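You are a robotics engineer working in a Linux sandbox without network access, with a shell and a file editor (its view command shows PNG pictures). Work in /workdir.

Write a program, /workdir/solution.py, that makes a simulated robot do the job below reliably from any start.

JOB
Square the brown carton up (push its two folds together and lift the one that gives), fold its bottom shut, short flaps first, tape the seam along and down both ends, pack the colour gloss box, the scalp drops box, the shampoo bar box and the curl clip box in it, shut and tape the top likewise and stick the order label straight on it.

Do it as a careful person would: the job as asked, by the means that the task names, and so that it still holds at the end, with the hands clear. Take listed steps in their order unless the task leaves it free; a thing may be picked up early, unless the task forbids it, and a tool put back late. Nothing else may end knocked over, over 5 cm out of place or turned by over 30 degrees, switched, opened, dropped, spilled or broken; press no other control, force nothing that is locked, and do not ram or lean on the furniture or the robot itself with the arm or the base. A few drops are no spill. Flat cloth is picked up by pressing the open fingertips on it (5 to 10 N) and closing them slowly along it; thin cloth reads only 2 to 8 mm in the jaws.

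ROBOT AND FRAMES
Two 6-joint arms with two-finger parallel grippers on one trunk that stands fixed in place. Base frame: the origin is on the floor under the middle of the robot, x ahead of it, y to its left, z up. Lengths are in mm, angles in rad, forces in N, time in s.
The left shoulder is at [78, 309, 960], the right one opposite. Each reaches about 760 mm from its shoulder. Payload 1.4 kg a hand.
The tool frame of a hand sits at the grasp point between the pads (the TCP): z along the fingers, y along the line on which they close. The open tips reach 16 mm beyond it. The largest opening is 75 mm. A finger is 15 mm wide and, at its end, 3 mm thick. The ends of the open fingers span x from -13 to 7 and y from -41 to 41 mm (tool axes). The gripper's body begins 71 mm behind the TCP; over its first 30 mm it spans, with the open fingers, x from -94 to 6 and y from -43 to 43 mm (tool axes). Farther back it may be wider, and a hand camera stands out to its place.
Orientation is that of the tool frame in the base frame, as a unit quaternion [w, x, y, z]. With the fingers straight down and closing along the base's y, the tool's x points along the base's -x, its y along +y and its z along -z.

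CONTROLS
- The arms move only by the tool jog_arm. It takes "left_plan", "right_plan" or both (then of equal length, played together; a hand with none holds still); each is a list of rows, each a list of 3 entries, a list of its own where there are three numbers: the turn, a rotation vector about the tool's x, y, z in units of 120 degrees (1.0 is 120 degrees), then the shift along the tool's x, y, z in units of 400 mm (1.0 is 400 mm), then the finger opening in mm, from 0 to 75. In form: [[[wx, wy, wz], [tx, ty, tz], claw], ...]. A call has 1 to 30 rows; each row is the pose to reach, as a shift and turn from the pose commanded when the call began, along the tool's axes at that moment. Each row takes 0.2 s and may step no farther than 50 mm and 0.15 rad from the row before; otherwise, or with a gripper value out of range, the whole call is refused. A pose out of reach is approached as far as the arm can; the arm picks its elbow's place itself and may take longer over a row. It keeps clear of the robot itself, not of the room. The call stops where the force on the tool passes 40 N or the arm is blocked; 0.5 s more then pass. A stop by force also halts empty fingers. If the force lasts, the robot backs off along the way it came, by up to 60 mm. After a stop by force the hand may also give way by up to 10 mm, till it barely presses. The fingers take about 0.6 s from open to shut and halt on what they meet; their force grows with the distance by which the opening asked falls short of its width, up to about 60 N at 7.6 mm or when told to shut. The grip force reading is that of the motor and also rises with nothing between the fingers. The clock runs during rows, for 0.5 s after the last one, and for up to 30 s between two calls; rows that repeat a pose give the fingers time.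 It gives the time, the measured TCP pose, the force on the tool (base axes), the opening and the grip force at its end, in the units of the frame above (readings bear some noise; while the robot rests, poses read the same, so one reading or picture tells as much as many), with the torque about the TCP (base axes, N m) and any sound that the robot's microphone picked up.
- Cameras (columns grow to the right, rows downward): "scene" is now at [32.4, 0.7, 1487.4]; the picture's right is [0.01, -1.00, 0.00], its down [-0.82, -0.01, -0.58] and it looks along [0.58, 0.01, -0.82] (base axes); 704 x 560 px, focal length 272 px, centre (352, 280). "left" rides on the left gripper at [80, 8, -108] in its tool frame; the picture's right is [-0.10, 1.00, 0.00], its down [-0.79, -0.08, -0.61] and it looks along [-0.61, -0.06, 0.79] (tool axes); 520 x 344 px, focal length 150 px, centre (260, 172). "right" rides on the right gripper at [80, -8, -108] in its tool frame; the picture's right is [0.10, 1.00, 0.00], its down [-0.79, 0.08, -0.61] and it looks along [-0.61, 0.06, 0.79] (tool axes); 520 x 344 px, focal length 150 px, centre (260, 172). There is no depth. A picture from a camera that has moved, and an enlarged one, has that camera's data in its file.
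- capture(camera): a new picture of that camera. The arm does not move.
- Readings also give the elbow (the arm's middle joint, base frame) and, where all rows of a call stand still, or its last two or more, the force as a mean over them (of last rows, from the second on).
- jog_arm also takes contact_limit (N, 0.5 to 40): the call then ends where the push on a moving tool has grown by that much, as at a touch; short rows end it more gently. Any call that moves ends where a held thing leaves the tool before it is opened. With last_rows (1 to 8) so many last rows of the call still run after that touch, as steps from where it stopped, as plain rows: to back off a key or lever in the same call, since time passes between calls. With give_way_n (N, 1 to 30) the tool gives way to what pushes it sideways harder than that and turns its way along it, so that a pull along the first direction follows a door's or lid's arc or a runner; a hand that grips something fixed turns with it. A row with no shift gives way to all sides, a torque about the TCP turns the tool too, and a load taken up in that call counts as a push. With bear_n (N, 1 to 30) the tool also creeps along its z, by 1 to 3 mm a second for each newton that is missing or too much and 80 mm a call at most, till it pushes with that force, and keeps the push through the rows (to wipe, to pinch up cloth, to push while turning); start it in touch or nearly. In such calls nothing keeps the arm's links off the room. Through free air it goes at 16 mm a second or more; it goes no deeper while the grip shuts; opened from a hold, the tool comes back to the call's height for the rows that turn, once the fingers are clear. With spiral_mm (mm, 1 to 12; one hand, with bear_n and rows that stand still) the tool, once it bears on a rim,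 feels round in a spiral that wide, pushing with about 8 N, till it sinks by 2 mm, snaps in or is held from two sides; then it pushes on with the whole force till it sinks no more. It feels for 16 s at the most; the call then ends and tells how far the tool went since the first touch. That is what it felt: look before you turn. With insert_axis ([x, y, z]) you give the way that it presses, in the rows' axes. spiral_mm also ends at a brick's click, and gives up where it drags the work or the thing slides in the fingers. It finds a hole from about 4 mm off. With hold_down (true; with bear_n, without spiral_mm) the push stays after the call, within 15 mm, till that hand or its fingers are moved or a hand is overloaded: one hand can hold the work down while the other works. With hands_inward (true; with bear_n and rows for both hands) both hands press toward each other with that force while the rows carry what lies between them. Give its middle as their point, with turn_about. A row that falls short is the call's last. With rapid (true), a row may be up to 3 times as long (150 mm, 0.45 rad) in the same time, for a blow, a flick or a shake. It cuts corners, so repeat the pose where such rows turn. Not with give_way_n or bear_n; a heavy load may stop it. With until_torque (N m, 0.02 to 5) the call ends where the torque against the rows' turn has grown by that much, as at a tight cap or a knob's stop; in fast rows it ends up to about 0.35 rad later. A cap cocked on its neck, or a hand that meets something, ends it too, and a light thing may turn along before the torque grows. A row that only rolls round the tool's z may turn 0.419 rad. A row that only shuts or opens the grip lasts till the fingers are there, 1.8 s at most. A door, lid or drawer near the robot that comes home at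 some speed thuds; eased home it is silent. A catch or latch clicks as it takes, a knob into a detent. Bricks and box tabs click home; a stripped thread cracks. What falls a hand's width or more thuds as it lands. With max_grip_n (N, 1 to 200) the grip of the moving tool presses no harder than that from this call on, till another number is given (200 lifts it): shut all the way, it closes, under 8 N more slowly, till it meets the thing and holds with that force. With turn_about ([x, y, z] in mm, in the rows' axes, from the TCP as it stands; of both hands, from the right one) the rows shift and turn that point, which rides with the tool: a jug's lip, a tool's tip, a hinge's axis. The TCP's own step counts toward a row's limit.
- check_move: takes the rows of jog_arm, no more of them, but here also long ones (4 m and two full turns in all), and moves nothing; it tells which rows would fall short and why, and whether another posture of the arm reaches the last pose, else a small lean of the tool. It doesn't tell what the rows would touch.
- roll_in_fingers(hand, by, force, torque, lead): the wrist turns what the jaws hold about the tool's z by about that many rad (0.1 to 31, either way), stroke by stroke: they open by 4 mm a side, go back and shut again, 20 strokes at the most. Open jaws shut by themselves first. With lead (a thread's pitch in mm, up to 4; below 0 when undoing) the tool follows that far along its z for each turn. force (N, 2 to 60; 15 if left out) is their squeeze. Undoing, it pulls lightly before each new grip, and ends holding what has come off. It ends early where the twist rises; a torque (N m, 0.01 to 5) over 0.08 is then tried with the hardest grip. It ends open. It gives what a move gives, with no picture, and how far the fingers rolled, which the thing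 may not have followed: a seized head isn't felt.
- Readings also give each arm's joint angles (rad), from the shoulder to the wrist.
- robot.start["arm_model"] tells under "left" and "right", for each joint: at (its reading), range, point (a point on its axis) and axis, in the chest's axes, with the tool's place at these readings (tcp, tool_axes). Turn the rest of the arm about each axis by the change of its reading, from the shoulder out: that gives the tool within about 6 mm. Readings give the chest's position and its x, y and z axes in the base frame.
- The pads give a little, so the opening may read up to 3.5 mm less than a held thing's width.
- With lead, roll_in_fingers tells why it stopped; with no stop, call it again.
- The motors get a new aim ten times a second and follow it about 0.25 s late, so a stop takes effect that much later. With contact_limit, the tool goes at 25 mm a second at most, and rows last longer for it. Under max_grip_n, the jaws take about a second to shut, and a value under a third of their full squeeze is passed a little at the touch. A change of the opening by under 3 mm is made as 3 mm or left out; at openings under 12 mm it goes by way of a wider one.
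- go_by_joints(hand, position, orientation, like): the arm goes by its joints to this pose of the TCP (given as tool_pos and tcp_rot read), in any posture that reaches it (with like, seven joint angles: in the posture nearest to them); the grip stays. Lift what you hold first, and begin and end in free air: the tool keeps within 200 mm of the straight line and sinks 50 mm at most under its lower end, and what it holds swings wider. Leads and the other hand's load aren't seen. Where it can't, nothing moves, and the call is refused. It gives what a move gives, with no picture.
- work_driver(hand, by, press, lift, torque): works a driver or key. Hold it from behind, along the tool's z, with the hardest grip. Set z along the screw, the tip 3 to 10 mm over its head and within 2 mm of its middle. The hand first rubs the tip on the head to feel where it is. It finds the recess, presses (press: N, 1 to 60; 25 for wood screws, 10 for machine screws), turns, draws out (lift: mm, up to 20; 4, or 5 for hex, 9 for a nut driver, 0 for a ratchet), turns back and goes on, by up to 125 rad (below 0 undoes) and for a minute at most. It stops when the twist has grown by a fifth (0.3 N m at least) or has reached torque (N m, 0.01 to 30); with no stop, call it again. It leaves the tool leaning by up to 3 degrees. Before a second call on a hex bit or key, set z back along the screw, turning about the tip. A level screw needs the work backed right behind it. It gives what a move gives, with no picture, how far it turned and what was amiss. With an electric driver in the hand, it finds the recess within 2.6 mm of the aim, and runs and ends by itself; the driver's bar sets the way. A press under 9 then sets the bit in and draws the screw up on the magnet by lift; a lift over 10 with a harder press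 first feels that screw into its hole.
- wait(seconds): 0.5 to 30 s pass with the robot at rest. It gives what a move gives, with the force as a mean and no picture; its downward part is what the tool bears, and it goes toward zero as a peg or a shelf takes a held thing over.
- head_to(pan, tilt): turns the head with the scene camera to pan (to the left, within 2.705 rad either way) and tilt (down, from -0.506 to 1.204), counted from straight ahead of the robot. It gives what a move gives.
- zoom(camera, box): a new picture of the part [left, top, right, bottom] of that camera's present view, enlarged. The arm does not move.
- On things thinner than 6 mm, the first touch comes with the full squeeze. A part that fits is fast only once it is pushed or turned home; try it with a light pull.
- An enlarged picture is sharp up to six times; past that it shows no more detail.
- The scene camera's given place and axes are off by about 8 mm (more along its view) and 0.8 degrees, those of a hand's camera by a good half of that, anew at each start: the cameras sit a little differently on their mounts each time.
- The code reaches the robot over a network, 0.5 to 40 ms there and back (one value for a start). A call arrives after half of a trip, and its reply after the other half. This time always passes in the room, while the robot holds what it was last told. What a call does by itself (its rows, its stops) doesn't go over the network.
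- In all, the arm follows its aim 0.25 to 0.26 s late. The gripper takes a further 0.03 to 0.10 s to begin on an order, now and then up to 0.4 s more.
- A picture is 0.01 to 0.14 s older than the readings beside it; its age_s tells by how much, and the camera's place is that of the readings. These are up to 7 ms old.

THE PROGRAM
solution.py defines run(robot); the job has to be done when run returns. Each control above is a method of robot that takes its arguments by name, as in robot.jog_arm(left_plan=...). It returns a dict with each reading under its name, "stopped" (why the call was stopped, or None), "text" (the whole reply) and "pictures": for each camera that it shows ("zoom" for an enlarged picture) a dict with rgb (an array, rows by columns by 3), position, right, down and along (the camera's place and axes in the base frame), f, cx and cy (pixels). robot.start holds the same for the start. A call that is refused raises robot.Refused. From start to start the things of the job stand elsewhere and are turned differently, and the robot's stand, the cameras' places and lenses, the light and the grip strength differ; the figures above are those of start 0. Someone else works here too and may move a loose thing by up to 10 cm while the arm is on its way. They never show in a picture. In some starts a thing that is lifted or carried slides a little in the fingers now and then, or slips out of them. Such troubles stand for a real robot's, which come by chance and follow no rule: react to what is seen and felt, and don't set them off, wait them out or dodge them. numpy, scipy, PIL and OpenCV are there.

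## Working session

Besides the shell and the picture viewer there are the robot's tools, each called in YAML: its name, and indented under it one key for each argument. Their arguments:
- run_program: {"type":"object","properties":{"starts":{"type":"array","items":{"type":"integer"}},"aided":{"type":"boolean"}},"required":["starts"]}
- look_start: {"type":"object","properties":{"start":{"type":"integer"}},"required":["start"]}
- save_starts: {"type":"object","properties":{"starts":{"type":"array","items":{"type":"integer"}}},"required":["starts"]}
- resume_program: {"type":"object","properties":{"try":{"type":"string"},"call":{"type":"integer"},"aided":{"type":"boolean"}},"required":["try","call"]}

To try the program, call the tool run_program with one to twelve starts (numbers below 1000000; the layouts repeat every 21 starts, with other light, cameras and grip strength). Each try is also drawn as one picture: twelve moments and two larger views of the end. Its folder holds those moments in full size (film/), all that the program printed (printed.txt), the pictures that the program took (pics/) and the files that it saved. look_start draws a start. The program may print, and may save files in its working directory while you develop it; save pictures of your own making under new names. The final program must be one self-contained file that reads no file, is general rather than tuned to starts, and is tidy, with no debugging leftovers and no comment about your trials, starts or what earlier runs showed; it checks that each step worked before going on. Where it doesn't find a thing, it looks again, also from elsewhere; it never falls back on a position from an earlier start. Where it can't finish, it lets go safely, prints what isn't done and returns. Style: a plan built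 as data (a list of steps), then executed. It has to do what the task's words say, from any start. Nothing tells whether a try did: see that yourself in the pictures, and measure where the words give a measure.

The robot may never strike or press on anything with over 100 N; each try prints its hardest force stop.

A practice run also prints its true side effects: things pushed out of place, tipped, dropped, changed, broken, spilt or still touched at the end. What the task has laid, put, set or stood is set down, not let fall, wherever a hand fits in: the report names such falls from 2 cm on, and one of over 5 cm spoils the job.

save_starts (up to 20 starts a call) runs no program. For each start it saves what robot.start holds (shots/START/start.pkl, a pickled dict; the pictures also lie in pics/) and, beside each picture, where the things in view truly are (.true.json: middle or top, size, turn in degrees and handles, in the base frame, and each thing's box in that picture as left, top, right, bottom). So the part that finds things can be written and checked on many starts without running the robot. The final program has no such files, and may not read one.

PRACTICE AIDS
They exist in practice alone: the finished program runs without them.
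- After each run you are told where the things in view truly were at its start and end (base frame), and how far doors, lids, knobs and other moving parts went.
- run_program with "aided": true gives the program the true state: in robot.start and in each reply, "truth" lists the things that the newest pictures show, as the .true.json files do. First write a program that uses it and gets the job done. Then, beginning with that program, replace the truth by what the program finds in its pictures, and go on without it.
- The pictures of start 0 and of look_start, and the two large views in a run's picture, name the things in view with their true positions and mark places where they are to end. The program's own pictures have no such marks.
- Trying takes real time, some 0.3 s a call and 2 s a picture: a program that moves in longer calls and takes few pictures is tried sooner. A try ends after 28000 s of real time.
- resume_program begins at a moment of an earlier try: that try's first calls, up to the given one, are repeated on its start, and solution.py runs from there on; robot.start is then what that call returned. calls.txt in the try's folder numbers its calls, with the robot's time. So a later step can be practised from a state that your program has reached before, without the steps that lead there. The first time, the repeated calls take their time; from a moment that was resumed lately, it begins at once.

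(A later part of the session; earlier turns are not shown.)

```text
truly, parts that move: brown carton back bottom flap turns from 90 (shut) to 0 (open) degrees: 0 at the start, -11.7 to 90.3 on the way, 90.1 at the end; brown carton front bottom flap turns from 90 (shut) to 0 (open) degrees: 0 at the start, -3.2 to 90.4 on the way, 90.2 at the end; brown carton left bottom flap turns from 90 (shut) to 0 (open) degrees: 0 at the start, -0.1 to 154.6 on the way, 91.1 at the end; brown carton back wall turns from 90 (shut) to 0 (open) degrees: 178 at the start, 49.9 to 178 on the way, 92.6 at the end; brown carton left wall turns from 90 (shut) to 0 (open) degrees: 2 at the start, 2 to 130.1 on the way, 87.4 at the end; brown carton back top flap turns from 90 (shut) to 0 (open) degrees: 0 at the start, -22.4 to 0 on the way, -6.3 at the end; brown carton front top flap turns from 90 (shut) to 0 (open) degrees: 0 at the start, -1 to 2 on the way, 1.2 at the end; brown carton left top flap turns from 90 (shut) to 0 (open) degrees: 0 at the start, 0 to 33.2 on the way, 11.7 at the end
colour: the colour gloss box does not get down to its place
colour: the carton is not as it should be
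colour: the carton is not as it should be
colour: the carton is not as it should be
colour: the carton is not as it should be
colour: the carton is not as it should be
failed in colour

start 108: the program ran to its end; ended at 2657 s after 1389 calls; force stops 0; side effects: none; picture: runs/112_start108/film.png
truly, at the start (base frame, mm): brown carton middle [495.0, -185.0, 742.0], turned -103.0 degrees; colour gloss box middle [488.0, 277.0, 758.0], turned 65.0 degrees; brown carton inside top [454.0, -175.0, 818.0], turned -103.0 degrees; scalp drops box middle [476.0, 134.0, 758.0], turned -114.0 degrees; shampoo bar box middle [467.0, 16.0, 755.0], turned -26.0 degrees; curl clip box middle [562.0, 51.0, 752.0], turned 84.0 degrees; order label middle [680.0, 132.0, 815.0], turned -98.0 degrees; brown carton front bottom flap middle [411.0, -165.0, 742.0], turned to 0.0 degrees (shut 90.0, open 0.0); brown carton left bottom flap middle [422.0, -132.0, 748.0], turned to 0.0 degrees (shut 90.0, open 0.0); brown carton back bottom flap middle [377.0, -311.0, 751.0], turned to 0.0 degrees (shut 90.0, open 0.0); brown carton left wall middle [503.0, -151.0, 748.0], turned to 2.0 degrees (shut 90.0, open 0.0); brown carton back wall middle [461.0, -331.0, 751.0], turned to 178.0 degrees (shut 90.0, open 0.0); brown carton left top flap middle [583.0, -169.0, 748.0], turned to 0.0 degrees (shut 90.0, open 0.0); brown carton front top flap middle [579.0, -205.0, 742.0], turned to 0.0 degrees (shut 90.0, open 0.0); brown carton back top flap middle [545.0, -351.0, 751.0], turned to 0.0 degrees (shut 90.0, open 0.0)
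truly, at the end (base frame, mm): brown carton middle [499.0, -102.0, 790.0], turned -66.0 degrees; colour gloss box middle [382.0, -108.0, 765.0], turned -158.0 degrees; brown carton inside top [428.0, -133.0, 748.0], turned -66.0 degrees; scalp drops box middle [430.0, -83.0, 765.0], turned 23.0 degrees; shampoo bar box middle [366.0, -95.0, 798.0], turned -163.0 degrees; curl clip box middle [429.0, -69.0, 796.0], turned -156.0 degrees; order label middle [462.0, -128.0, 840.0], turned -156.0 degrees; red tape gun middle [561.0, -550.0, 769.0], turned 19.0 degrees; brown carton right wall middle [474.0, -238.0, 790.0], turned to 87.5 degrees (shut 90.0, open 0.0); brown carton right top flap middle [458.0, -204.0, 834.0], turned to 90.0 degrees (shut 90.0, open 0.0); brown carton back wall middle [361.0, -169.0, 790.0], turned to 92.5 degrees (shut 90.0, open 0.0); brown carton back top flap middle [396.0, -154.0, 838.0], turned to 90.1 degrees (shut 90.0, open 0.0)
truly, parts that move: brown carton front bottom flap turns from 90 (shut) to 0 (open) degrees: 0 at the start, -1.1 to 90.4 on the way, 90 at the end; brown carton left bottom flap turns from 90 (shut) to 0 (open) degrees: 0 at the start, -0.1 to 152.8 on the way, 89.7 at the end; brown carton back bottom flap turns from 90 (shut) to 0 (open) degrees: 0 at the start, -9.8 to 90.3 on the way, 90 at the end; brown carton left wall turns from 90 (shut) to 0 (open) degrees: 2 at the start, 2 to 135 on the way, 87.5 at the end; brown carton back wall turns from 90 (shut) to 0 (open) degrees: 178 at the start, 45 to 178 on the way, 92.5 at the end; brown carton left top flap turns from 90 (shut) to 0 (open) degrees: 0 at the start, -3 to 105.2 on the way, 90 at the end; brown carton front top flap turns from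 90 (shut) to 0 (open) degrees: 0 at the start, -0.7 to 90.4 on the way, 90.3 at the end; brown carton back top flap turns from 90 (shut) to 0 (open) degrees: 0 at the start, -3.9 to 90.1 on the way, 90.1 at the end
colour: the colour gloss box is no longer where it was

start 109: the program ran to its end; ended at 2768 s after 1398 calls; force stops 0; side effects: none; picture: runs/112_start109/film.png
truly, at the start (base frame, mm): brown carton middle [405.0, -169.0, 742.0], turned -85.0 degrees; colour gloss box middle [386.0, 136.0, 758.0], turned -1.0 degrees; brown carton inside top [363.0, -173.0, 818.0], turned -85.0 degrees; scalp drops box middle [468.0, 182.0, 758.0], turned -17.0 degrees; shampoo bar box middle [321.0, 13.0, 755.0], turned 166.0 degrees; curl clip box middle [482.0, 10.0, 752.0], turned -38.0 degrees; order label middle [587.0, 136.0, 815.0], turned -80.0 degrees; brown carton front bottom flap middle [319.0, -177.0, 742.0], turned to 0.0 degrees (shut 90.0, open 0.0); brown carton left bottom flap middle [319.0, -141.0, 748.0], turned to 0.0 degrees (shut 90.0, open 0.0); brown carton back bottom flap middle [332.0, -326.0, 751.0], turned to 0.0 degrees (shut 90.0, open 0.0); brown carton left wall middle [402.0, -134.0, 748.0], turned to 2.0 degrees (shut 90.0, open 0.0); brown carton back wall middle [418.0, -318.0, 751.0], turned to 178.0 degrees (shut 90.0, open 0.0); brown carton front top flap middle [491.0, -161.0, 742.0], turned to 0.0 degrees (shut 90.0, open 0.0); brown carton left top flap middle [484.0, -127.0, 748.0], turned to 0.0 degrees (shut 90.0, open 0.0); brown carton back top flap middle [504.0, -311.0, 751.0], turned to 0.0 degrees (shut 90.0, open 0.0); carton leaflet middle [695.0, -249.0, 873.0], turned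 -95.0 degrees
truly, at the end (base frame, mm): brown carton middle [513.0, -113.0, 790.0], turned -65.0 degrees; scalp drops box middle [443.0, -94.0, 765.0], turned -155.0 degrees; shampoo bar box middle [386.0, -112.0, 798.0], turned 25.0 degrees; curl clip box middle [445.0, -81.0, 796.0], turned -156.0 degrees; order label middle [479.0, -136.0, 840.0], turned -155.0 degrees; red tape gun middle [489.0, -572.0, 769.0], turned 5.0 degrees; brown carton right wall middle [492.0, -250.0, 790.0], turned to 87.5 degrees (shut 90.0, open 0.0); brown carton right top flap middle [474.0, -216.0, 832.0], turned to 92.8 degrees (shut 90.0, open 0.0); brown carton back wall middle [376.0, -183.0, 790.0], turned to 92.5 degrees (shut 90.0, open 0.0); carton leaflet middle [697.0, -249.0, 873.0], turned -96.0 degrees; brown carton back top flap middle [411.0, -167.0, 838.0], turned to 90.2 degrees (shut 90.0, open 0.0); brown carton back bottom flap middle [411.0, -167.0, 742.0], turned to 90.0 degrees (shut 90.0, open 0.0)
truly, parts that move: brown carton front bottom flap turns from 90 (shut) to 0 (open) degrees: 0 at the start, 0 to 90.3 on the way, 90 at the end; brown carton left bottom flap turns from 90 (shut) to 0 (open) degrees: 0 at the start, -0.2 to 150.6 on the way, 89.7 at the end; brown carton back bottom flap turns from 90 (shut) to 0 (open) degrees: 0 at the start, -9.6 to 90.3 on the way, 90 at the end; brown carton left wall turns from 90 (shut) to 0 (open) degrees: 2 at the start, 2 to 135 on the way, 87.5 at the end; brown carton back wall turns from 90 (shut) to 0 (open) degrees: 178 at the start, 45 to 178 on the way, 92.5 at the end; brown carton front top flap turns from 90 (shut) to 0 (open) degrees: 0 at the start, -1.1 to 90.5 on the way, 90.3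 at the end; brown carton left top flap turns from 90 (shut) to 0 (open) degrees: 0 at the start, -1.7 to 105.1 on the way, 89.9 at the end; brown carton back top flap turns from 90 (shut) to 0 (open) degrees: 0 at the start, -1.8 to 90.3 on the way, 90.2 at the end
tape4: a hand has run into something or lost its hold

start 110: the program ran to its end; ended at 2588 s after 1339 calls; force stops 0; side effects: none; picture: runs/112_start110/film.png
truly, at the start (base frame, mm): colour gloss box middle [418.0, 140.0, 758.0], turned 25.0 degrees; brown carton inside top [498.0, -195.0, 818.0], turned -90.0 degrees; scalp drops box middle [589.0, 105.0, 758.0], turned -161.0 degrees; shampoo bar box middle [448.0, 21.0, 755.0], turned 2.0 degrees; curl clip box middle [545.0, -49.0, 752.0], turned -74.0 degrees; order label middle [690.0, 30.0, 815.0], turned -90.0 degrees; brown carton left bottom flap middle [458.0, -160.0, 748.0], turned to 0.0 degrees (shut 90.0, open 0.0); brown carton front bottom flap middle [454.0, -195.0, 742.0], turned to 0.0 degrees (shut 90.0, open 0.0); brown carton back bottom flap middle [454.0, -345.0, 751.0], turned to 0.0 degrees (shut 90.0, open 0.0); brown carton left wall middle [540.0, -160.0, 748.0], turned to 2.0 degrees (shut 90.0, open 0.0); brown carton back wall middle [540.0, -345.0, 751.0], turned to 178.0 degrees (shut 90.0, open 0.0); brown carton left top flap middle [622.0, -160.0, 748.0], turned to 0.0 degrees (shut 90.0, open 0.0); brown carton back top flap middle [626.0, -345.0, 751.0], turned to 0.0 degrees (shut 90.0, open 0.0)
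truly, at the end (base frame, mm): brown carton middle [522.0, -96.0, 790.0], turned -58.0 degrees; colour gloss box middle [410.0, -122.0, 765.0], turned -148.0 degrees; scalp drops box middle [453.0, -87.0, 765.0], turned 32.0 degrees; shampoo bar box middle [398.0, -108.0, 798.0], turned -148.0 degrees; curl clip box middle [448.0, -74.0, 796.0], turned 32.0 degrees; order label middle [489.0, -128.0, 840.0], turned -148.0 degrees; red tape gun middle [557.0, -587.0, 769.0], turned 9.0 degrees; brown carton right wall middle [519.0, -234.0, 790.0], turned to 87.6 degrees (shut 90.0, open 0.0); brown carton right top flap middle [497.0, -203.0, 834.0], turned to 89.9 degrees (shut 90.0, open 0.0); brown carton back wall middle [396.0, -183.0, 790.0], turned to 92.4 degrees (shut 90.0, open 0.0)
truly, parts that move: brown carton left bottom flap turns from 90 (shut) to 0 (open) degrees: 0 at the start, -0.2 to 154.9 on the way, 89.7 at the end; brown carton front bottom flap turns from 90 (shut) to 0 (open) degrees: 0 at the start, -0.2 to 90.4 on the way, 90 at the end; brown carton back bottom flap turns from 90 (shut) to 0 (open) degrees: 0 at the start, -9.4 to 90.4 on the way, 90 at the end; brown carton left wall turns from 90 (shut) to 0 (open) degrees: 2 at the start, 2 to 135 on the way, 87.6 at the end; brown carton back wall turns from 90 (shut) to 0 (open) degrees: 178 at the start, 45 to 178 on the way, 92.4 at the end; brown carton left top flap turns from 90 (shut) to 0 (open) degrees: 0 at the start, -3.6 to 104.8 on the way, 89.9 at the end; brown carton back top flap turns from 90 (shut) to 0 (open) degrees: 0 at the start, -4.9 to 90.3 on the way, 90.2 at the end; brown carton front top flap turns from 90 (shut) to 0 (open) degrees: 0 at the start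, -1.5 to 90.5 on the way, 90.2 at the end

start 111: the program ran to its end; ended at 2650 s after 1379 calls; force stops 1, the hardest at 40 N; side effects: none; picture: runs/112_start111/film.png
truly, at the start (base frame, mm): brown carton middle [493.0, -239.0, 742.0], turned -95.0 degrees; colour gloss box middle [466.0, 107.0, 758.0], turned 167.0 degrees; brown carton inside top [451.0, -236.0, 818.0], turned -95.0 degrees; scalp drops box middle [386.0, 150.0, 758.0], turned -171.0 degrees; shampoo bar box middle [567.0, 94.0, 755.0], turned 136.0 degrees; curl clip box middle [550.0, -59.0, 752.0], turned -37.0 degrees; order label middle [712.0, 76.0, 815.0], turned -123.0 degrees; brown carton left bottom flap middle [414.0, -198.0, 748.0], turned to 0.0 degrees (shut 90.0, open 0.0); brown carton front bottom flap middle [407.0, -233.0, 742.0], turned to 0.0 degrees (shut 90.0, open 0.0); brown carton left wall middle [496.0, -204.0, 748.0], turned to 2.0 degrees (shut 90.0, open 0.0); brown carton back bottom flap middle [395.0, -382.0, 751.0], turned to 0.0 degrees (shut 90.0, open 0.0); brown carton back wall middle [481.0, -389.0, 751.0], turned to 178.0 degrees (shut 90.0, open 0.0); brown carton left top flap middle [578.0, -211.0, 748.0], turned to 0.0 degrees (shut 90.0, open 0.0); brown carton front top flap middle [579.0, -246.0, 742.0], turned to 0.0 degrees (shut 90.0, open 0.0); brown carton back top flap middle [567.0, -396.0, 751.0], turned to 0.0 degrees (shut 90.0, open 0.0)
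truly, at the end (base frame, mm): brown carton middle [500.0, -124.0, 790.0], turned -77.0 degrees; colour gloss box middle [386.0, -110.0, 765.0], turned 11.0 degrees; brown carton inside top [425.0, -141.0, 748.0], turned -77.0 degrees; scalp drops box middle [442.0, -92.0, 765.0], turned 10.0 degrees; shampoo bar box middle [380.0, -97.0, 798.0], turned -170.0 degrees; curl clip box middle [443.0, -83.0, 796.0], turned 8.0 degrees; order label middle [459.0, -146.0, 840.0], turned -168.0 degrees; red tape gun middle [585.0, -606.0, 769.0], turned 16.0 degrees; brown carton right wall middle [451.0, -253.0, 790.0], turned to 87.5 degrees (shut 90.0, open 0.0); brown carton right top flap middle [441.0, -217.0, 831.0], turned to 94.9 degrees (shut 90.0, open 0.0)
truly, parts that move: brown carton left bottom flap turns from 90 (shut) to 0 (open) degrees: 0 at the start, 0 to 152.5 on the way, 89.7 at the end; brown carton front bottom flap turns from 90 (shut) to 0 (open) degrees: 0 at the start, -1.3 to 90.4 on the way, 90 at the end; brown carton left wall turns from 90 (shut) to 0 (open) degrees: 2 at the start, 2 to 135 on the way, 87.5 at the end; brown carton back bottom flap turns from 90 (shut) to 0 (open) degrees: 0 at the start, -9.9 to 90.3 on the way, 90 at the end; brown carton back wall turns from 90 (shut) to 0 (open) degrees: 178 at the start, 45 to 178 on the way, 92.5 at the end; brown carton left top flap turns from 90 (shut) to 0 (open) degrees: 0 at the start, -7 to 105.2 on the way, 89.9 at the end; brown carton front top flap turns from 90 (shut) to 0 (open) degrees: 0 at the start, -1.1 to 90.6 on the way, 90.2 at the end; brown carton back top flap turns from 90 (shut) to 0 (open) degrees: 0 at the start, -4.2 to 90.2 on the way, 90.1 at the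 end
tape1: the fingers do not get round the tape gun

start 112: the program ran to its end; ended at 2702 s after 1412 calls; force stops 0; side effects: none; picture: runs/112_start112/film.png
truly, at the start (base frame, mm): brown carton middle [364.0, -80.0, 742.0], turned -71.0 degrees; colour gloss box middle [395.0, 281.0, 758.0], turned -11.0 degrees; brown carton inside top [324.0, -93.0, 818.0], turned -71.0 degrees; scalp drops box middle [313.0, 119.0, 758.0], turned -169.0 degrees; shampoo bar box middle [514.0, 159.0, 755.0], turned 76.0 degrees; curl clip box middle [416.0, 136.0, 752.0], turned 53.0 degrees; order label middle [622.0, 126.0, 815.0], turned -110.0 degrees; brown carton left bottom flap middle [275.0, -73.0, 748.0], turned to 0.0 degrees (shut 90.0, open 0.0); brown carton front bottom flap middle [283.0, -108.0, 742.0], turned to 0.0 degrees (shut 90.0, open 0.0); brown carton left wall middle [353.0, -46.0, 748.0], turned to 2.0 degrees (shut 90.0, open 0.0); brown carton back bottom flap middle [331.0, -249.0, 751.0], turned to 0.0 degrees (shut 90.0, open 0.0); brown carton left top flap middle [431.0, -20.0, 748.0], turned to 0.0 degrees (shut 90.0, open 0.0); brown carton front top flap middle [446.0, -52.0, 742.0], turned to 0.0 degrees (shut 90.0, open 0.0); brown carton back wall middle [413.0, -222.0, 751.0], turned to 178.0 degrees (shut 90.0, open 0.0); brown carton back top flap middle [494.0, -194.0, 751.0], turned to 0.0 degrees (shut 90.0, open 0.0); label feeder middle [646.0, 117.0, 777.0], turned -110.0 degrees
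truly, at the end (base frame, mm): brown carton middle [513.0, -109.0, 790.0], turned -64.0 degrees; scalp drops box middle [447.0, -91.0, 765.0], turned 25.0 degrees; shampoo bar box middle [382.0, -109.0, 798.0], turned -156.0 degrees; curl clip box middle [448.0, -77.0, 796.0], turned -155.0 degrees; order label middle [475.0, -136.0, 840.0], turned -155.0 degrees; red tape gun middle [456.0, -517.0, 769.0], turned 12.0 degrees; brown carton right wall middle [494.0, -246.0, 790.0], turned to 87.5 degrees (shut 90.0, open 0.0); brown carton right top flap middle [476.0, -212.0, 833.0], turned to 91.3 degrees (shut 90.0, open 0.0); brown carton back wall middle [378.0, -182.0, 790.0], turned to 92.5 degrees (shut 90.0, open 0.0); brown carton back top flap middle [412.0, -165.0, 838.0], turned to 90.1 degrees (shut 90.0, open 0.0); brown carton back bottom flap middle [412.0, -165.0, 742.0], turned to 90.0 degrees (shut 90.0, open 0.0); brown carton front top flap middle [479.0, -126.0, 838.0], turned to 90.2 degrees (shut 90.0, open 0.0); brown carton front bottom flap middle [479.0, -126.0, 742.0], turned to 90.0 degrees (shut 90.0, open 0.0); carton leaflet middle [748.0, -244.0, 873.0], turned -87.0 degrees
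truly, parts that move: brown carton left bottom flap turns from 90 (shut) to 0 (open) degrees: 0 at the start, 0 to 157 on the way, 89.7 at the end; brown carton front bottom flap turns from 90 (shut) to 0 (open) degrees: 0 at the start, -0.2 to 90.4 on the way, 90 at the end; brown carton left wall turns from 90 (shut) to 0 (open) degrees: 2 at the start, 2 to 135 on the way, 87.5 at the end; brown carton back bottom flap turns from 90 (shut) to 0 (open) degrees: 0 at the start, -9.5 to 90.4 on the way, 90 at the end; brown carton left top flap turns from 90 (shut) to 0 (open) degrees: 0 at the start, 0 to 105.1 on the way, 89.9 at the end; brown carton front top flap turns from 90 (shut) to 0 (open) degrees: 0 at the start, -4.2 to 90.5 on the way, 90.2 at the end; brown carton back wall turns from 90 (shut) to 0 (open) degrees: 178 at the start, 45 to 178 on the way, 92.5 at the end; brown carton back top flap turns from 90 (shut) to 0 (open) degrees: 0 at the start, -1.3 to 90.3 on the way, 90.1 at the end
tape1: a hand has run into something or lost its hold
tape1: the tape does not reach down the end
```

```bash
cd /workdir; ls runs | tail -15; wc -l src/*.py; tail -40 runs/112_start107/out.txt | cut -c1-260
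```

```text
111_start101
111_start94
111_start98
112_start100
112_start101
112_start105
112_start106
112_start107
112_start108
112_start109
112_start110
112_start111
112_start112
112_start94
112_start98
   195 src/10_geometry.py
   487 src/20_arms.py
    99 src/30_things.py
   208 src/40_eyes.py
   263 src/45_fit.py
   243 src/60_job.py
    71 src/62_survey.py
   295 src/64_carry.py
   345 src/70_carton.py
   253 src/72_flaps.py
   136 src/74_tape.py
    32 src/76_pack.py
   155 src/78_label.py
    79 src/80_plan.py
  2861 total
  lower #693 t=1383.3 l tip=[ 422.8 -158.2  951.4] e=[ 1.  -1.3  0.7] re=[-0.5  0.   0.2] w=35.1
  lower #696 t=1387.9 l tip=[ 422.7 -157.8  899.5] e=[ 0.9 -1.   0.8] re=[-0.1 -0.2 -0. ] w=35.1
  lower #699 t=1392.2 l tip=[ 427.9 -171.1  891.8] e=[  5.5 -13.6  42.2] re=[-3.6 -3.3 -0.4] w=35.1
  ?? lower #699 l e=[  5.5 -13.6  42.2] p=[ 423.3 -159.7  902. ] q=[0.85, 0.69, 1.42, 0.19, 1.31, -0.39] dq=[-0.5  2.9  2.2 -0.2 -0.1 -0.1] cmd=[-0.9  4.2  2.4 -1.8 -1.2  0.5] apart=289 trunk=111
  lower #700 t=1395.5 l tip=[ 428.8 -146.9  951.6] e=[-0.4 -0.5  1. ] re=[-0.2  0.1  0. ] w=35.1
  lower #701 t=1397.8 l tip=[ 429.4 -146.6  899.8] e=[ 0.2 -0.2  1.2] re=[ 0.  -0.2 -0.2] w=35.1
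  lower #704 t=1402.0 l tip=[ 428.8 -148.6  850.9] e=[-0.5 -2.2  2.3] re=[ 0.  -0.2 -0.2] w=35.1
  lower #707 t=1406.9 l tip=[ 456.8 -180.1  808.5] e=[ 20.7 -11.8  30.7] re=[-4.2 -4.   0.9] w=35.1
  ?? lower #707 l e=[ 20.7 -11.8  30.7] p=[ 451.9 -168.6  818.6] q=[0.82, 0.91, 1.39, -0.01, 1.31, -0.39] dq=[ 0.6  1.3  1.7  2.8 -0.2 -0.1] cmd=[ 0.8  3.9  2.5  2.9 -1.5 -0.4] apart=321 trunk=115
  TRUE put failed #708 [ 417.8 -151.5  790. ] psi=-73.9 ang=87.4 bt=-10 bb=90 lb=91 lt=12 fb=90 rt=36 rb=90 up=[-0. -0.] n=12
  PUT [0.9, 0.6, 11.0] [0.63, 0.36, 0.2] ([458.0, -149.0, 794.0], 18.0, 32) [ 425.3 -133.1  767.3]
MISHAP colour the colour gloss box does not get down to its place # 710
  no route left [(25, -4), (28, 47)] 1 10 [0.87, 0.65, 1.73, -0.11, 1.35, -0.35] [-0.07, 0.6, 1.85, -0.07, 1.84, 0.27]
   reseat 0 [ 1.3  0.3 18.6] [-0.6 -8.8 -0.5] 0.68
      true ([553.0, 360.0, 800.0], 116.0, 31) est [553.2 355.4 793.7] was [539.7 348.9 811.2]
  lower #724 t=1424.7 l tip=[560.1 359.8 826.6] e=[ 0.7  0.4 -0.5] re=[ 0.1  0.  -0. ] w=35.1
  lower #727 t=1428.9 l tip=[559.7 362.1 779.2] e=[0.2 2.7 1. ] re=[ 0.2 -0.2  0.3] w=35.5
  set #728 t=1430.2 l tip=[551.1 357.  762.7] e=[-7.9 -2.2 -9.2] re=[-0.2  1.6 -0.2] w=35.1
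  free #731 t=1434.4 l tip=[559.7 359.8 797.6] e=[0.2 0.4 0.5] re=[ 0.1 -0.  -0. ] w=47.4
  seen #749 [536.2 -33.9 789.8] psi=-48.9 ang=87.2 fb=90 rb=90 bb=90 lb=90 s=[0.09, 0.21, 0.14, 0.31, 0.18, 0.38, 0.23, 0.45] moved=[147.3  65.8] 25.4
  TRUE  #749 [524.1 -50.7 820.7] psi=-38.1 ang=87.4 fb=90 rb=90 bb=90 lb=91 up=[-1.5 -2.2] n=8
aim 0.92 [('l', 1.0, [0.37, -0.64, -0.67], [-0.58, -0.72, 0.37]), ('r', np.float64(0.92), [0.32, 0.81, -0.5], [-0.89, 0.43, 0.13])]
aim 0.92 [('l', 1.0, [0.37, -0.64, -0.67], [-0.58, -0.72, 0.37]), ('r', np.float64(0.92), [0.32, 0.81, -0.5], [-0.89, 0.43, 0.13])]
  near #755 t=1478.9 l tip=[451.4  55.1 808.4] e=[ 0.1  0.5 -0.8] re=[0.3 0.2 0.2] w=0.0
  near #755 t=1478.9 r tip=[ 624.  -121.2  812.8] e=[1.  1.5 2.4] re=[-0.  -0.8  0.2] w=0.0
  unseen [0.17, 0.25, 0.22, 0.34, 0.19, 0.36, 0.19, 0.38]
  TRUE  #774 [426.7 -93.4 820.8] psi=-67.5 ang=87.4 fb=90 lb=91 rb=90 bb=90 lt=12 up=[-2.5 -1.1] n=10
MISHAP colour the carton is not as it should be # 774
  unseen [0.16, 0.24, 0.22, 0.27, 0.18, 0.41, 0.23, 0.38]
  TRUE  #797 [426.7 -93.4 820.8] psi=-67.5 ang=87.4 fb=90 rb=90 lb=91 bb=90 lt=12 up=[-2.5 -1.1] n=10
MISHAP colour the carton is not as it should be # 797
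  unseen [0.16, 0.24, 0.22, 0.33, 0.18, 0.4, 0.24, 0.38]
  TRUE  #820 [426.7 -93.4 820.8] psi=-67.5 ang=87.4 fb=90 lb=91 rb=90 bb=90 lt=12 up=[-2.5 -1.1] n=10
MISHAP colour the carton is not as it should be # 820
  unseen [0.16, 0.24, 0.22, 0.27, 0.18, 0.35, 0.23, 0.39]
  TRUE  #843 [426.7 -93.4 820.8] psi=-67.5 ang=87.4 fb=90 lb=91 rb=90 bb=90 lt=12 up=[-2.5 -1.1] n=10
MISHAP colour the carton is not as it should be # 843
  unseen [0.15, 0.24, 0.22, 0.29, 0.18, 0.41, 0.23, 0.38]
  TRUE  #866 [426.7 -93.4 820.8] psi=-67.5 ang=87.4 fb=90 rb=90 lb=91 bb=90 lt=12 up=[-2.5 -1.1] n=10
MISHAP colour the carton is not as it should be # 866
```

```bash
cd /workdir; cat src/64_carry.py
```

```text
# ---------------------------------------------------------------- taking, carrying and dragging

PACKING_REACH = 515.0


@dataclass(eq=False)
class Hold:
    """The tool's place and axes in a thing's own axes, the thing's width there, and by how much the jaws open wider."""
    p: np.ndarray
    R: np.ndarray
    width: float
    spare: float

    def on(self, thing, share=1.0):
        return Way(thing.at(*self.p), thing.axes @ self.R, min(self.width + share * self.spare, OPEN), ZERO, ZERO)


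def on_handle(lean, side, back=0):
    return Hold(HANDLE - back * EX, frame(sin(lean) * EX - cos(lean) * EZ, y=side * EY), 22, 44)


def on_box(size, shift, lean, side):
    R = frame(rot(EX, lean) @ -EZ, y=side * EX)
    return Hold(vec(0, shift * size[1], size[2] / 2 - 15) - TIP * R[:, 2], R, size[0], 24)


def holds_of(name, size):
    """The ways to take a thing from above, each with its cost."""
    if name == GUN:
        holds = [(abs(lean) / 400 + back / 100, on_handle(lean, side, back)) for lean, side, back in product(range(-20, 41, 10), (1, -1), (0, 15, 30))]
        spheres = hand_spheres("right", 66)
        return [(cost, hold) for cost, hold in holds if gaps(np.column_stack([hold.p + spheres[:, :3] @ hold.R.T, spheres[:, 3]]), KINDS[GUN].bulk[1:]).min() > 12]
    return [(abs(shift) / 3 + abs(lean) / 600, on_box(size, shift, lean, side))
            for shift, lean, side in product((0, -0.15, 0.15, -0.3, 0.3), (0, -10, 10, -20, 20, -32, 32, -45, 45, -56, 56), (1, -1))]


def load_of(name, seat):
    if name == GUN:
        return Load(GUN_WEIGHT, seat.at(*GUN_MASS_CENTRE), np.array([(*seat.at(*sphere[:3]), sphere[3]) for sphere in GUN_SPHERES]))
    if name == LABEL:
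        return Load(0.0, seat.centre, np.array([(*seat.at(x, y, -sag), 18) for x, sag in ((0, 10), (42, 28)) for y in (-22, 22)]))
    return Load(0.6, seat.centre, np.array([(*seat.at(0, f * seat.size[1], 0), 0.62 * seat.size[0]) for f in (-0.35, 0, 0.35)]))


def way_down(job, thing):
    """The shifts from its place through which a thing comes down to it; into the carton, well off the flap at the nearer end."""
    carton = job.carton
    if not carton.holds(thing):
        return [55 * EZ, 6 * EZ]
    rim = carton.centre[2] + HEIGHT / 2 - thing.corners()[:, 2].min()
    inward = 14 * np.sign(carton.along @ (carton.centre - thing.centre)) * carton.along
    return [inward + (rim + above) * EZ for above in (FLAP + 14, FLAP / 2, -12)] + [6 * EZ]


def hold_eases(job, name, thing, hand, hold, share):
    """How easily a hand takes or leaves a thing at this place, with the jaws so far open."""
    way, solids = hold.on(thing, share), job.solids(name)
    yield from job.body.eases(hand, [(way.moved(shift), solids) for shift in (ZERO, *way_down(job, thing)[:-1])], job.carton.holds(thing))
    yield gaps(job.body.arms[hand].spheres_at(way)[:6], job.solids(name, "table")).min() / 4 + 0.6


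def best_carry(job, name, thing, goals, enough=np.inf):
    """The hand, the hold and the goal, of these (cost, goal) pairs, with which the thing is most easily carried; and the ease."""
    hands = ["right"] if name == GUN else SIDE
    picks = [(cost, hand, hold, least(hold_eases(job, name, thing, hand, hold, 1))) for hand in hands for cost, hold in holds_of(name, thing.size)]

    def checks(option):
        hand, hold, goal, ease = option
        yield ease
        yield from hold_eases(job, name, goal, hand, hold, 0.25)

    options = [(cost + more, (hand, hold, goal, ease)) for cost, hand, hold, ease in picks if ease > 0 for more, goal in goals]
    option, ease = best_of(options, checks, enough)
    return option and option[:3], ease


def either_way(box, cost=0.0):
    return [(cost, replace(box, axes=box.axes @ rot(EZ, turn))) for turn in (0, 180)]


def take(job, name, hand, hold):
    body, arm, known = job.body, job.body.arms[hand], job.things[name]
    job.travel(exact=1, **{hand: hold.on(known).moved(55 * EZ)})
    thing = seen_from(job, hand, name, known)
    if thing is None:
        raise Failed(f"the {name} is no longer where it was")
    body.move(**{hand: hold.on(thing).moved(26 * EZ)}, step=15, exact=1)
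    body.move(**{hand: hold.on(thing)}, step=10, exact=2, tag='down')
    if arm.miss()[0] > 8:
        raise Failed(f"the fingers do not get round the {name}")
    body.move(**{hand: Way(grip=0.0)}, hold=9, max_grip_n=200 if name == GUN else 14, tag='shut')
    if abs(arm.width - hold.width + 1) > 4:
        raise Failed(f"the {name} is not in the fingers")
    job.held = Held(name, hand, hold, thing, arm.tool.local(thing))
    arm.load = load_of(name, job.held.seat)
    del job.things[name]
    body.move(**{hand: arm.goal.moved(55 * EZ)}, step=12, hold=1, tag='lift')
    check_held(job)


def check_held(job):
    if job.slipped():
        raise Failed(f"the {job.held.name} has slipped out")


def note_fall(job):
    """What has slipped out lies about under the hand."""
    held, arm = job.held, job.body.arms[job.held.hand]
    job.things[held.name] = kind_for(held.name, held.seat).at(*place_of(arm.tool.bears(held.seat)))
    job.held, arm.load = None, Load()


def reseat(job):
    """See how the thing now sits in the fingers, unless the gripper hides most of it: it may have slid or turned between them, the gun a long way."""
    check_held(job)
    held, arm = job.held, job.body.arms[job.held.hand]
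    if held.seat.centre[0] < -40:
        return
    kind, picture = kind_for(held.name, held.seat), job.eyes.look(held.hand)

    def fitted(slide):
        def seat(v):
            return Solid(v[:3], turned(v[3:]), ZERO).bears(held.seat.moved(slide * held.seat.axes[:, 0]))

        v, score = fit(lambda v: [arm.tool.bears(seat(v)).bears(part) for part in kind.shown], np.zeros(6), (5, 1, 5, 0.01, 0.07, 0.01),
                       [picture], [], kind.tint, (16, 7, 3))
        log('   reseat', slide, v[:3], np.degrees(v[3:]), round(score, 2)); seat_truth(job, seat(v))
        return seat(v), score

    seat, score = fitted(0)
    if score < 0.6 and held.name == GUN:
        seat, score = max(map(fitted, range(20, 101, 20)), key=lambda pair: pair[1])
    if score > 0.6:
        held.seat, arm.load = seat, load_of(held.name, seat)


def lower(job, goal):
    """Bring the held thing down to just over its goal; gives the shifts through which it came.

    Where it or the hand lands on the edge of a flap, it is lifted and comes down again a little to one side.
    """
    held, carton, (*above, last) = job.held, job.carton, way_down(job, goal)
    along, aside, _ = (np.sign((goal.centre - carton.centre) @ carton.axes) * carton.axes).T
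    for nudge in (ZERO, 11 * along, -10 * aside, -8 * along) if carton.holds(goal) else (ZERO,):
        shifts = [shift + nudge for shift in above] + [last]
        for shift in shifts:
            job.body.move(**{held.hand: held.at(goal).moved(shift)}, step=10, exact=2, tag='lower')
            check_held(job)
            if job.body.arms[held.hand].miss()[0] > (25 if held.name == GUN else 14):
                break
        else:
            return shifts
    raise Failed(f"the {held.name} does not get down to its place")


def put(job, goal):
    body, held = job.body, job.held
    hand, arm = held.hand, job.body.arms[held.hand]
    job.travel(exact=1, **{hand: held.at(goal).moved(way_down(job, goal)[0])})
    reseat(job)
    way, shifts = held.at(goal), lower(job, goal)
    arm.load = Load()
    body.move(**{hand: way.moved(ZERO, -(5 if held.name == GUN else 1.5) * EZ)}, step=3, hold=2, tag='set')
    free = replace(way, grip=min(arm.width + (40 if held.name == GUN else 12), OPEN))
    job.held, job.things[held.name] = None, goal
    for _ in range(3):
        with suppress(Failed):
            body.move(**{hand: free}, hold=2, max_grip_n=200)
            break
    body.move(**{hand: free.moved(25 * EZ)}, step=8, exact=1, tag='free')
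    body.move(**{hand: [free.moved(shift) for shift in shifts[-2::-1]]}, step=15)


def put_back(job):
    """Set the held thing down where it was taken from, or as near there as there is room."""
    held, solids, others = job.held, job.solids(), job.solids("table")

    def checks(goal):
        parts = bulk_of(held.name, goal)
        yield min(job.on_table(parts) - job.on_table([held.origin]), job.on_table(parts), 0) / 10 + 1
        yield clearance(parts, others) / 5
        yield from (4 * ease for ease in job.body.eases(held.hand, [(held.at(goal).moved(shift), solids) for shift in way_down(job, goal)], True))

    goals = [(norm(shift) / 400, held.origin.moved(shift)) for shift in grid((-150, 151, 30), (-150, 151, 30), (0, 1, 1))]
    put(job, best_of(goals, checks)[0])


def carry(job, name, hand, hold, goal):
    log('carry', name, hand, hold.p, hold.R[:, 2].round(2).tolist(), place_of(job.things[name]), '->', place_of(goal))
    take(job, name, hand, hold)
    put(job, goal)


def plan_drag(job, name, courses):
    """On the gun's hub only a steep finger is safe from slipping off."""
    among, options = (job.solids(), job.solids(name)), downward(24 if name == GUN else 48)
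    return job.aim(lambda h, R: [(touching(courses[h][k], -EZ, R), among[k]) for k in (0, -1)], dict.fromkeys(courses, options))


def drag(job, name, courses, force):
    """Drag a thing over the table with a fingertip of one or both hands pressed on it, through each hand's points and, as it trails, a little beyond."""
    courses = {h: [*points, points[-1] + (points[-1] - points[0]) * 10 / max(norm(points[-1] - points[0]), 12)] for h, points in courses.items()}
    body, R = job.body, feasible(plan_drag(job, name, courses), f"drag the {name}")

    def at(k, push):
        return {h: touching(points[k], -EZ, R[h], push) for h, points in courses.items()}

    job.travel(**at(0, -35))
    body.move(**at(0, -8), exact=2)
    body.move(**at(0, force), hold=1, tag='press')
    body.move(**{h: [touching(b, -EZ, R[h], force).moved(ZERO, force * (0.3 * unit(b - a + 1e-6) - EZ)) for a, b in zip(points, points[1:])]
                 for h, points in courses.items()}, step=6, hold=1, tag='slid')
    body.move(**at(-1, 0))
    body.move(**at(-1, -40))


def drag_by(job, name, shift):
    """Drag a box by its top, or the gun by its hub, with the hand that is better placed."""
    thing = job.things[name]
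    top, force = (thing.at(*ROLL + 29 * EZ), 12) if name == GUN else (thing.at(0, 0, thing.size[2] / 2), 8)
    points = [top - 6 * unit(shift), top + shift - 6 * unit(shift)]
    hand = max(SIDE, key=lambda h: plan_drag(job, name, {h: points})[1] - max(norm(p - shoulder_of(h)) for p in points) / 300)
    drag(job, name, {hand: points}, force)
    job.things[name] = thing.moved(shift)


def draw_near(job, name, goals):
    """Drag a thing to where a hand can carry it on to one of these goals, or at least toward the robot."""
    thing, others = job.things[name], job.solids(name, "table")

    def checks(shift):
        yield job.on_table(bulk_of(name, thing.moved(shift))) / 15
        yield from (clearance(bulk_of(name, thing.moved(f * shift)), others) / 8 for f in (0.3, 0.6, 1))
        yield max(best_carry(job, name, thing.moved(shift), goals, enough=0.6)[1], -shift[0] / 500)

    shifts = [far * heading(way) for far in (60, 100, 140) for way in range(100, 261, 20)]
    shift = feasible(best_of([(norm(shift) / 600, shift) for shift in shifts], checks, 0.6), f"get at the {name}")
    log('draw near', name, thing.centre, shift)
    drag_by(job, name, shift)


def handy_places(job, name, lane):
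    """Free places for a box left of this line, each with its cost: the least where the left hand can take it aslant to pack it."""
    (near, _), (_, left) = job.top()
    size, others, goals = job.things[name].size, job.solids(name, "table"), []
    for x, y, turn in grid((near + 40, max(640, near + 300), 20), (lane + 20, min(left - 20, lane + 400), 20), (-20, 21, 20)):
        out = vec(x, y, 0) - level(shoulder_of("left"))
        spot = standing(x, y, TABLE, azimuth(out) - 90 + turn, size)
        if job.on_table([spot]) > 10 and spot.corners()[:, 1].min() > lane and (room := clearance([spot], others)) > 14:
            cost = max(abs(norm(out) - 420) - 70, 0) / 300 + abs(turn) / 200 + np.interp(room, (14, 26, 80), (1.2, 0.04, 0.13)) + (left - y) / 1500
            goals += either_way(spot, cost + 1 - least(hold_eases(job, name, spot, "left", on_box(size, 0.15, 45, -1), 1)))
    return goals


def plan_aside(job, name):
    return best_carry(job, name, job.things[name], handy_places(job, name, job.lane), enough=0.9)


def set_aside(job, name):
    """One move of a box toward a place left of the carton's work: a carry there, a carry to where the left hand can take it on, or a drag."""
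    how, ease = plan_aside(job, name)
    if ease < 0.25:
        halfway = [(cost, goal) for cost, goal in handy_places(job, name, job.lane - 250) if cost < 1.2 and goal.centre[1] < job.lane + 40]
        how, ease = best_carry(job, name, job.things[name], halfway, enough=0.9)
    if ease < 0.25:
        draw_near(job, name, halfway)
    else:
        carry(job, name, *how)
    find(job, name)


def make_room(job):
    """Choose where the carton is to be worked on and where to be packed, and set the boxes that lie in its way aside."""
    fixed, near = job.solids("carton", "table", *BOXES), job.top()[0, 0]
    wanted = vec(420, -150) + max(near - 335, 0) * vec(1, 0.8)

    def checks(xy):
        yield (gaps(np.array([(*xy, z, 0) for z in (760, 820, 900)]), fixed).min() - 140) / 30

    spots = grid((near + 85, wanted[0] + 1, 5), (-250, -50, 10))
    job.work_spot = feasible(best_of([(norm(xy - wanted) / 300, xy) for xy in spots], checks), "stand the carton on the table")
    ahead = max(near + 65, 380) - shoulder_of("left")[0]
    job.packing_spot = shoulder_of("left")[:2] + vec(ahead, -np.sqrt(PACKING_REACH**2 - ahead**2))
    job.lane = max(job.work_spot[1] + 190, job.packing_spot[1] + 165, job.carton.creases()[0][1] + 100)
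    log('spots', job.work_spot, job.packing_spot, 'lane', job.lane)
    for name in BOXES:
        find(job, name)
    for _ in range(12):
        strays = [name for name in BOXES if job.things[name].corners()[:, 1].min() < job.lane - 12]
        if not strays:
            return
        set_aside(job, max(strays, key=lambda name: plan_aside(job, name)[1] - job.things[name].centre[0] / 5000))
    raise Failed("the boxes do not get out of the way")
```

```bash
cd /workdir; cat src/76_pack.py src/80_plan.py; diff -r /tmp/src_110 src
```

```text
# ---------------------------------------------------------------- packing

# Two stacks at the right end leave room to bend the left flap well past shut.
# Each box's place along the seam and aside, the height of what it lies on, and how it is tipped to keep the fingers off the wall.
SLOTS = dict(zip(BOXES, ((-42, 26, 0, 5), (-50, -26, 0, 5), (-60, 27, 36, 8), (-60, -30, 36, 8))))


def slot(carton, name, tipped=False):
    along, aside, under, tip = SLOTS[name]
    x, y, _ = on_seam(carton, along, 0, aside)
    box = standing(x, y, TABLE + 2 * BOARD + 0.75 + under, azimuth(seam_way(carton)) - 90, BOXES[name])
    return replace(box, axes=box.axes @ rot(EY, -np.sign(aside) * tip), centre=box.centre + sin(tip) * 18 * EZ) if tipped else box


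def plan_packing(job, name):
    return best_carry(job, name, job.things[name], either_way(slot(job.carton, name, True)))


def pack(job, name):
    bring(job, job.packing_spot, nearest_yaw(measure(job), WORK_YAW))
    find(job, name)
    for _ in range(3):
        if plan_packing(job, name)[1] > 0.25:
            break
        set_aside(job, name)
    how = feasible(plan_packing(job, name), f"pack the {name}")
    carry(job, name, *how)
    box = seen_from(job, how[0], name, slot(job.carton, name))
    del job.things[name]
    job.carton.goods[name] = job.carton.shell.local(box or slot(job.carton, name))




# ---------------------------------------------------------------- the plan

ATTEMPTS = 6


@dataclass
class Step:
    what: str
    do: callable
    args: tuple = ()


PLAN = [Step("look the table over", survey),
        Step("make room for the carton", make_room),
        Step("square the carton up", square_up),
        Step("fold the bottom's short flaps", fold_short, (BOTTOM,)),
        Step("fold the bottom's long flaps", fold_long, (BOTTOM,)),
        Step("tape the bottom over one end", tape, (BOTTOM,)),
        Step("tape the bottom over the other end", tape, (BOTTOM,)),
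        Step("turn the carton upright", turn_upright),
        *(Step(f"pack the {name}", pack, (name,)) for name in BOXES),
        Step("fold the top's short flaps", fold_short, (TOP,)),
        Step("fold the top's long flaps", fold_long, (TOP,)),
        Step("tape the top over one end", tape, (TOP,)),
        Step("tape the top over the other end", tape, (TOP,)),
        Step("lay the label on the carton", lay_label),
        Step("press the label down", press_label),
        Step("put the tape gun back", return_gun)]


def let_go(job, for_good):
    """After a mishap: stop pushing, let go of what should not be held, put back what is, and take the hands away.

    The label, which would stick wherever it is put, stays in the hand while there is another try.
    """
    body = job.body
    for hand in SIDE:
        body.halt(hand)
    if job.slipped():
        note_fall(job)
    body.move(**{h: Way(grip=min(arm.width + 30, OPEN) if job.idle(h) and not arm.goal.grip and arm.width > 1 else None) for h, arm in body.arms.items()},
              hold=3)
    for hand in SIDE:
        with suppress(Crowded):
            body.back_off(hand, job.solids())
    with suppress(Failed):
        job.park(*filter(job.idle, SIDE))
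    if job.held and (job.held.name != LABEL or for_good):
        put_back(job)
    job.park(*filter(job.idle, SIDE))


def attempt(job, step):
    """Whether the step was done; after a mishap it is begun again from a new look."""
    for k in range(1, ATTEMPTS + 1):
        try:
            step.do(job, *step.args)
            return True
        except (Failed, job.body.robot.Refused) as mishap:
            print(f"{step.what}: {mishap}")
            log('MISHAP', step.what, mishap, '#', job.body.robot.n)
        for _ in range(3):
            with suppress(Failed, job.body.robot.Refused):
                let_go(job, k == ATTEMPTS)
                break
        else:
            break
    return False


def run(robot):
    job = Job(robot)
    for k, step in enumerate(PLAN):
        if not attempt(job, step):
            print("Not done: " + "; ".join(left.what for left in PLAN[k:]) + ".")
            return
    print("The carton is packed, taped and labelled.")
diff -r /tmp/src_110/60_job.py src/60_job.py
34c34
<         self.taped = set()
---
>         self.taped, self.missed_strokes = set(), 0
diff -r /tmp/src_110/64_carry.py src/64_carry.py
136a137,155
> def lower(job, goal):
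>     """Bring the held thing down to just over its goal; gives the shifts through which it came.
> 
>     Where it or the hand lands on the edge of a flap, it is lifted and comes down again a little to one side.
>     """
>     held, carton, (*above, last) = job.held, job.carton, way_down(job, goal)
>     along, aside, _ = (np.sign((goal.centre - carton.centre) @ carton.axes) * carton.axes).T
>     for nudge in (ZERO, 11 * along, -10 * aside, -8 * along) if carton.holds(goal) else (ZERO,):
>         shifts = [shift + nudge for shift in above] + [last]
>         for shift in shifts:
>             job.body.move(**{held.hand: held.at(goal).moved(shift)}, step=10, exact=2, tag='lower')
>             check_held(job)
>             if job.body.arms[held.hand].miss()[0] > (25 if held.name == GUN else 14):
>                 break
>         else:
>             return shifts
>     raise Failed(f"the {held.name} does not get down to its place")
> 
> 
138c157
<     body, held, shifts = job.body, job.held, way_down(job, goal)
---
>     body, held = job.body, job.held
140c159
<     job.travel(exact=1, **{hand: held.at(goal).moved(shifts[0])})
---
>     job.travel(exact=1, **{hand: held.at(goal).moved(way_down(job, goal)[0])})
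142,147c161
<     way = held.at(goal)
<     for shift in shifts:
<         body.move(**{hand: way.moved(shift)}, step=10, exact=2, tag='lower')
<         check_held(job)
<         if arm.miss()[0] > (25 if held.name == GUN else 14):
<             raise Failed(f"the {held.name} does not get down to its place")
---
>     way, shifts = held.at(goal), lower(job, goal)
diff -r /tmp/src_110/74_tape.py src/74_tape.py
4a5,6
> # How far beside the seam the roller is aimed, after so many strokes whose tape did not take.
> ASIDES = (0, -7, 7, -13, 13)
56c58,59
<     axes, roller, force = np.column_stack([u, w, np.cross(u, w)]), on_seam(job.carton, along, above), ahead * d - down * EZ
---
>     axes, force = np.column_stack([u, w, np.cross(u, w)]), ahead * d - down * EZ
>     roller = on_seam(job.carton, along, above, ASIDES[job.missed_strokes % len(ASIDES)])
73c76
<     roll_on(job, [(-HALF + 19, 12, 100, 1, 6)] * 2, step=3)
---
>     roll_on(job, [(-HALF + 19, 12, 100, 0.5, 6)] * 2, step=3)
87c90
<     """See that tape lies on the right half of the seam, and well down the right end."""
---
>     """See that tape lies along the seam from its right end, after the second stroke all the way, and well down that end."""
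92,93c95,97
<     across = np.cross(d, EZ)
<     if not shows_tape(job.eyes.look("scene", carton.centre, 400), [on_seam(carton, along) for along in range(-105, 16, 10)], across):
---
>     across, reach = np.cross(d, EZ), 100 if any((name, end) in job.taped for name in SHORT) else -10
>     if not shows_tape(job.eyes.look("scene", carton.centre, 400), [on_seam(carton, along) for along in range(-105, reach, 10)], across):
>         job.missed_strokes += 1
96a101
>         job.missed_strokes += 1
115c120
<     roll_on(job, [(-74, 12, 100, 1.5, 6), (-32, 12, 80, 1.5, 6)], step=6, turn=3)
---
>     roll_on(job, [(-66, 12, 100, 0.5, 6), (-22, 12, 80, 0.5, 6)], step=6, turn=3)
118,119c123,124
<     roll_on(job, [(40, 12, 70, 1.5, 6)], step=8)
<     body.move(right=[rolling(job, 40, 12, 70), rolling(job, 40, 55, 70)], step=8)
---
>     roll_on(job, [(55, 12, 70, 0.3, 6)], step=8)
>     body.move(right=[rolling(job, 55, 12, 70), rolling(job, 55, 55, 70)], step=8)
diff -r /tmp/src_110/80_plan.py src/80_plan.py
5c5
< ATTEMPTS = 4
---
> ATTEMPTS = 6
```

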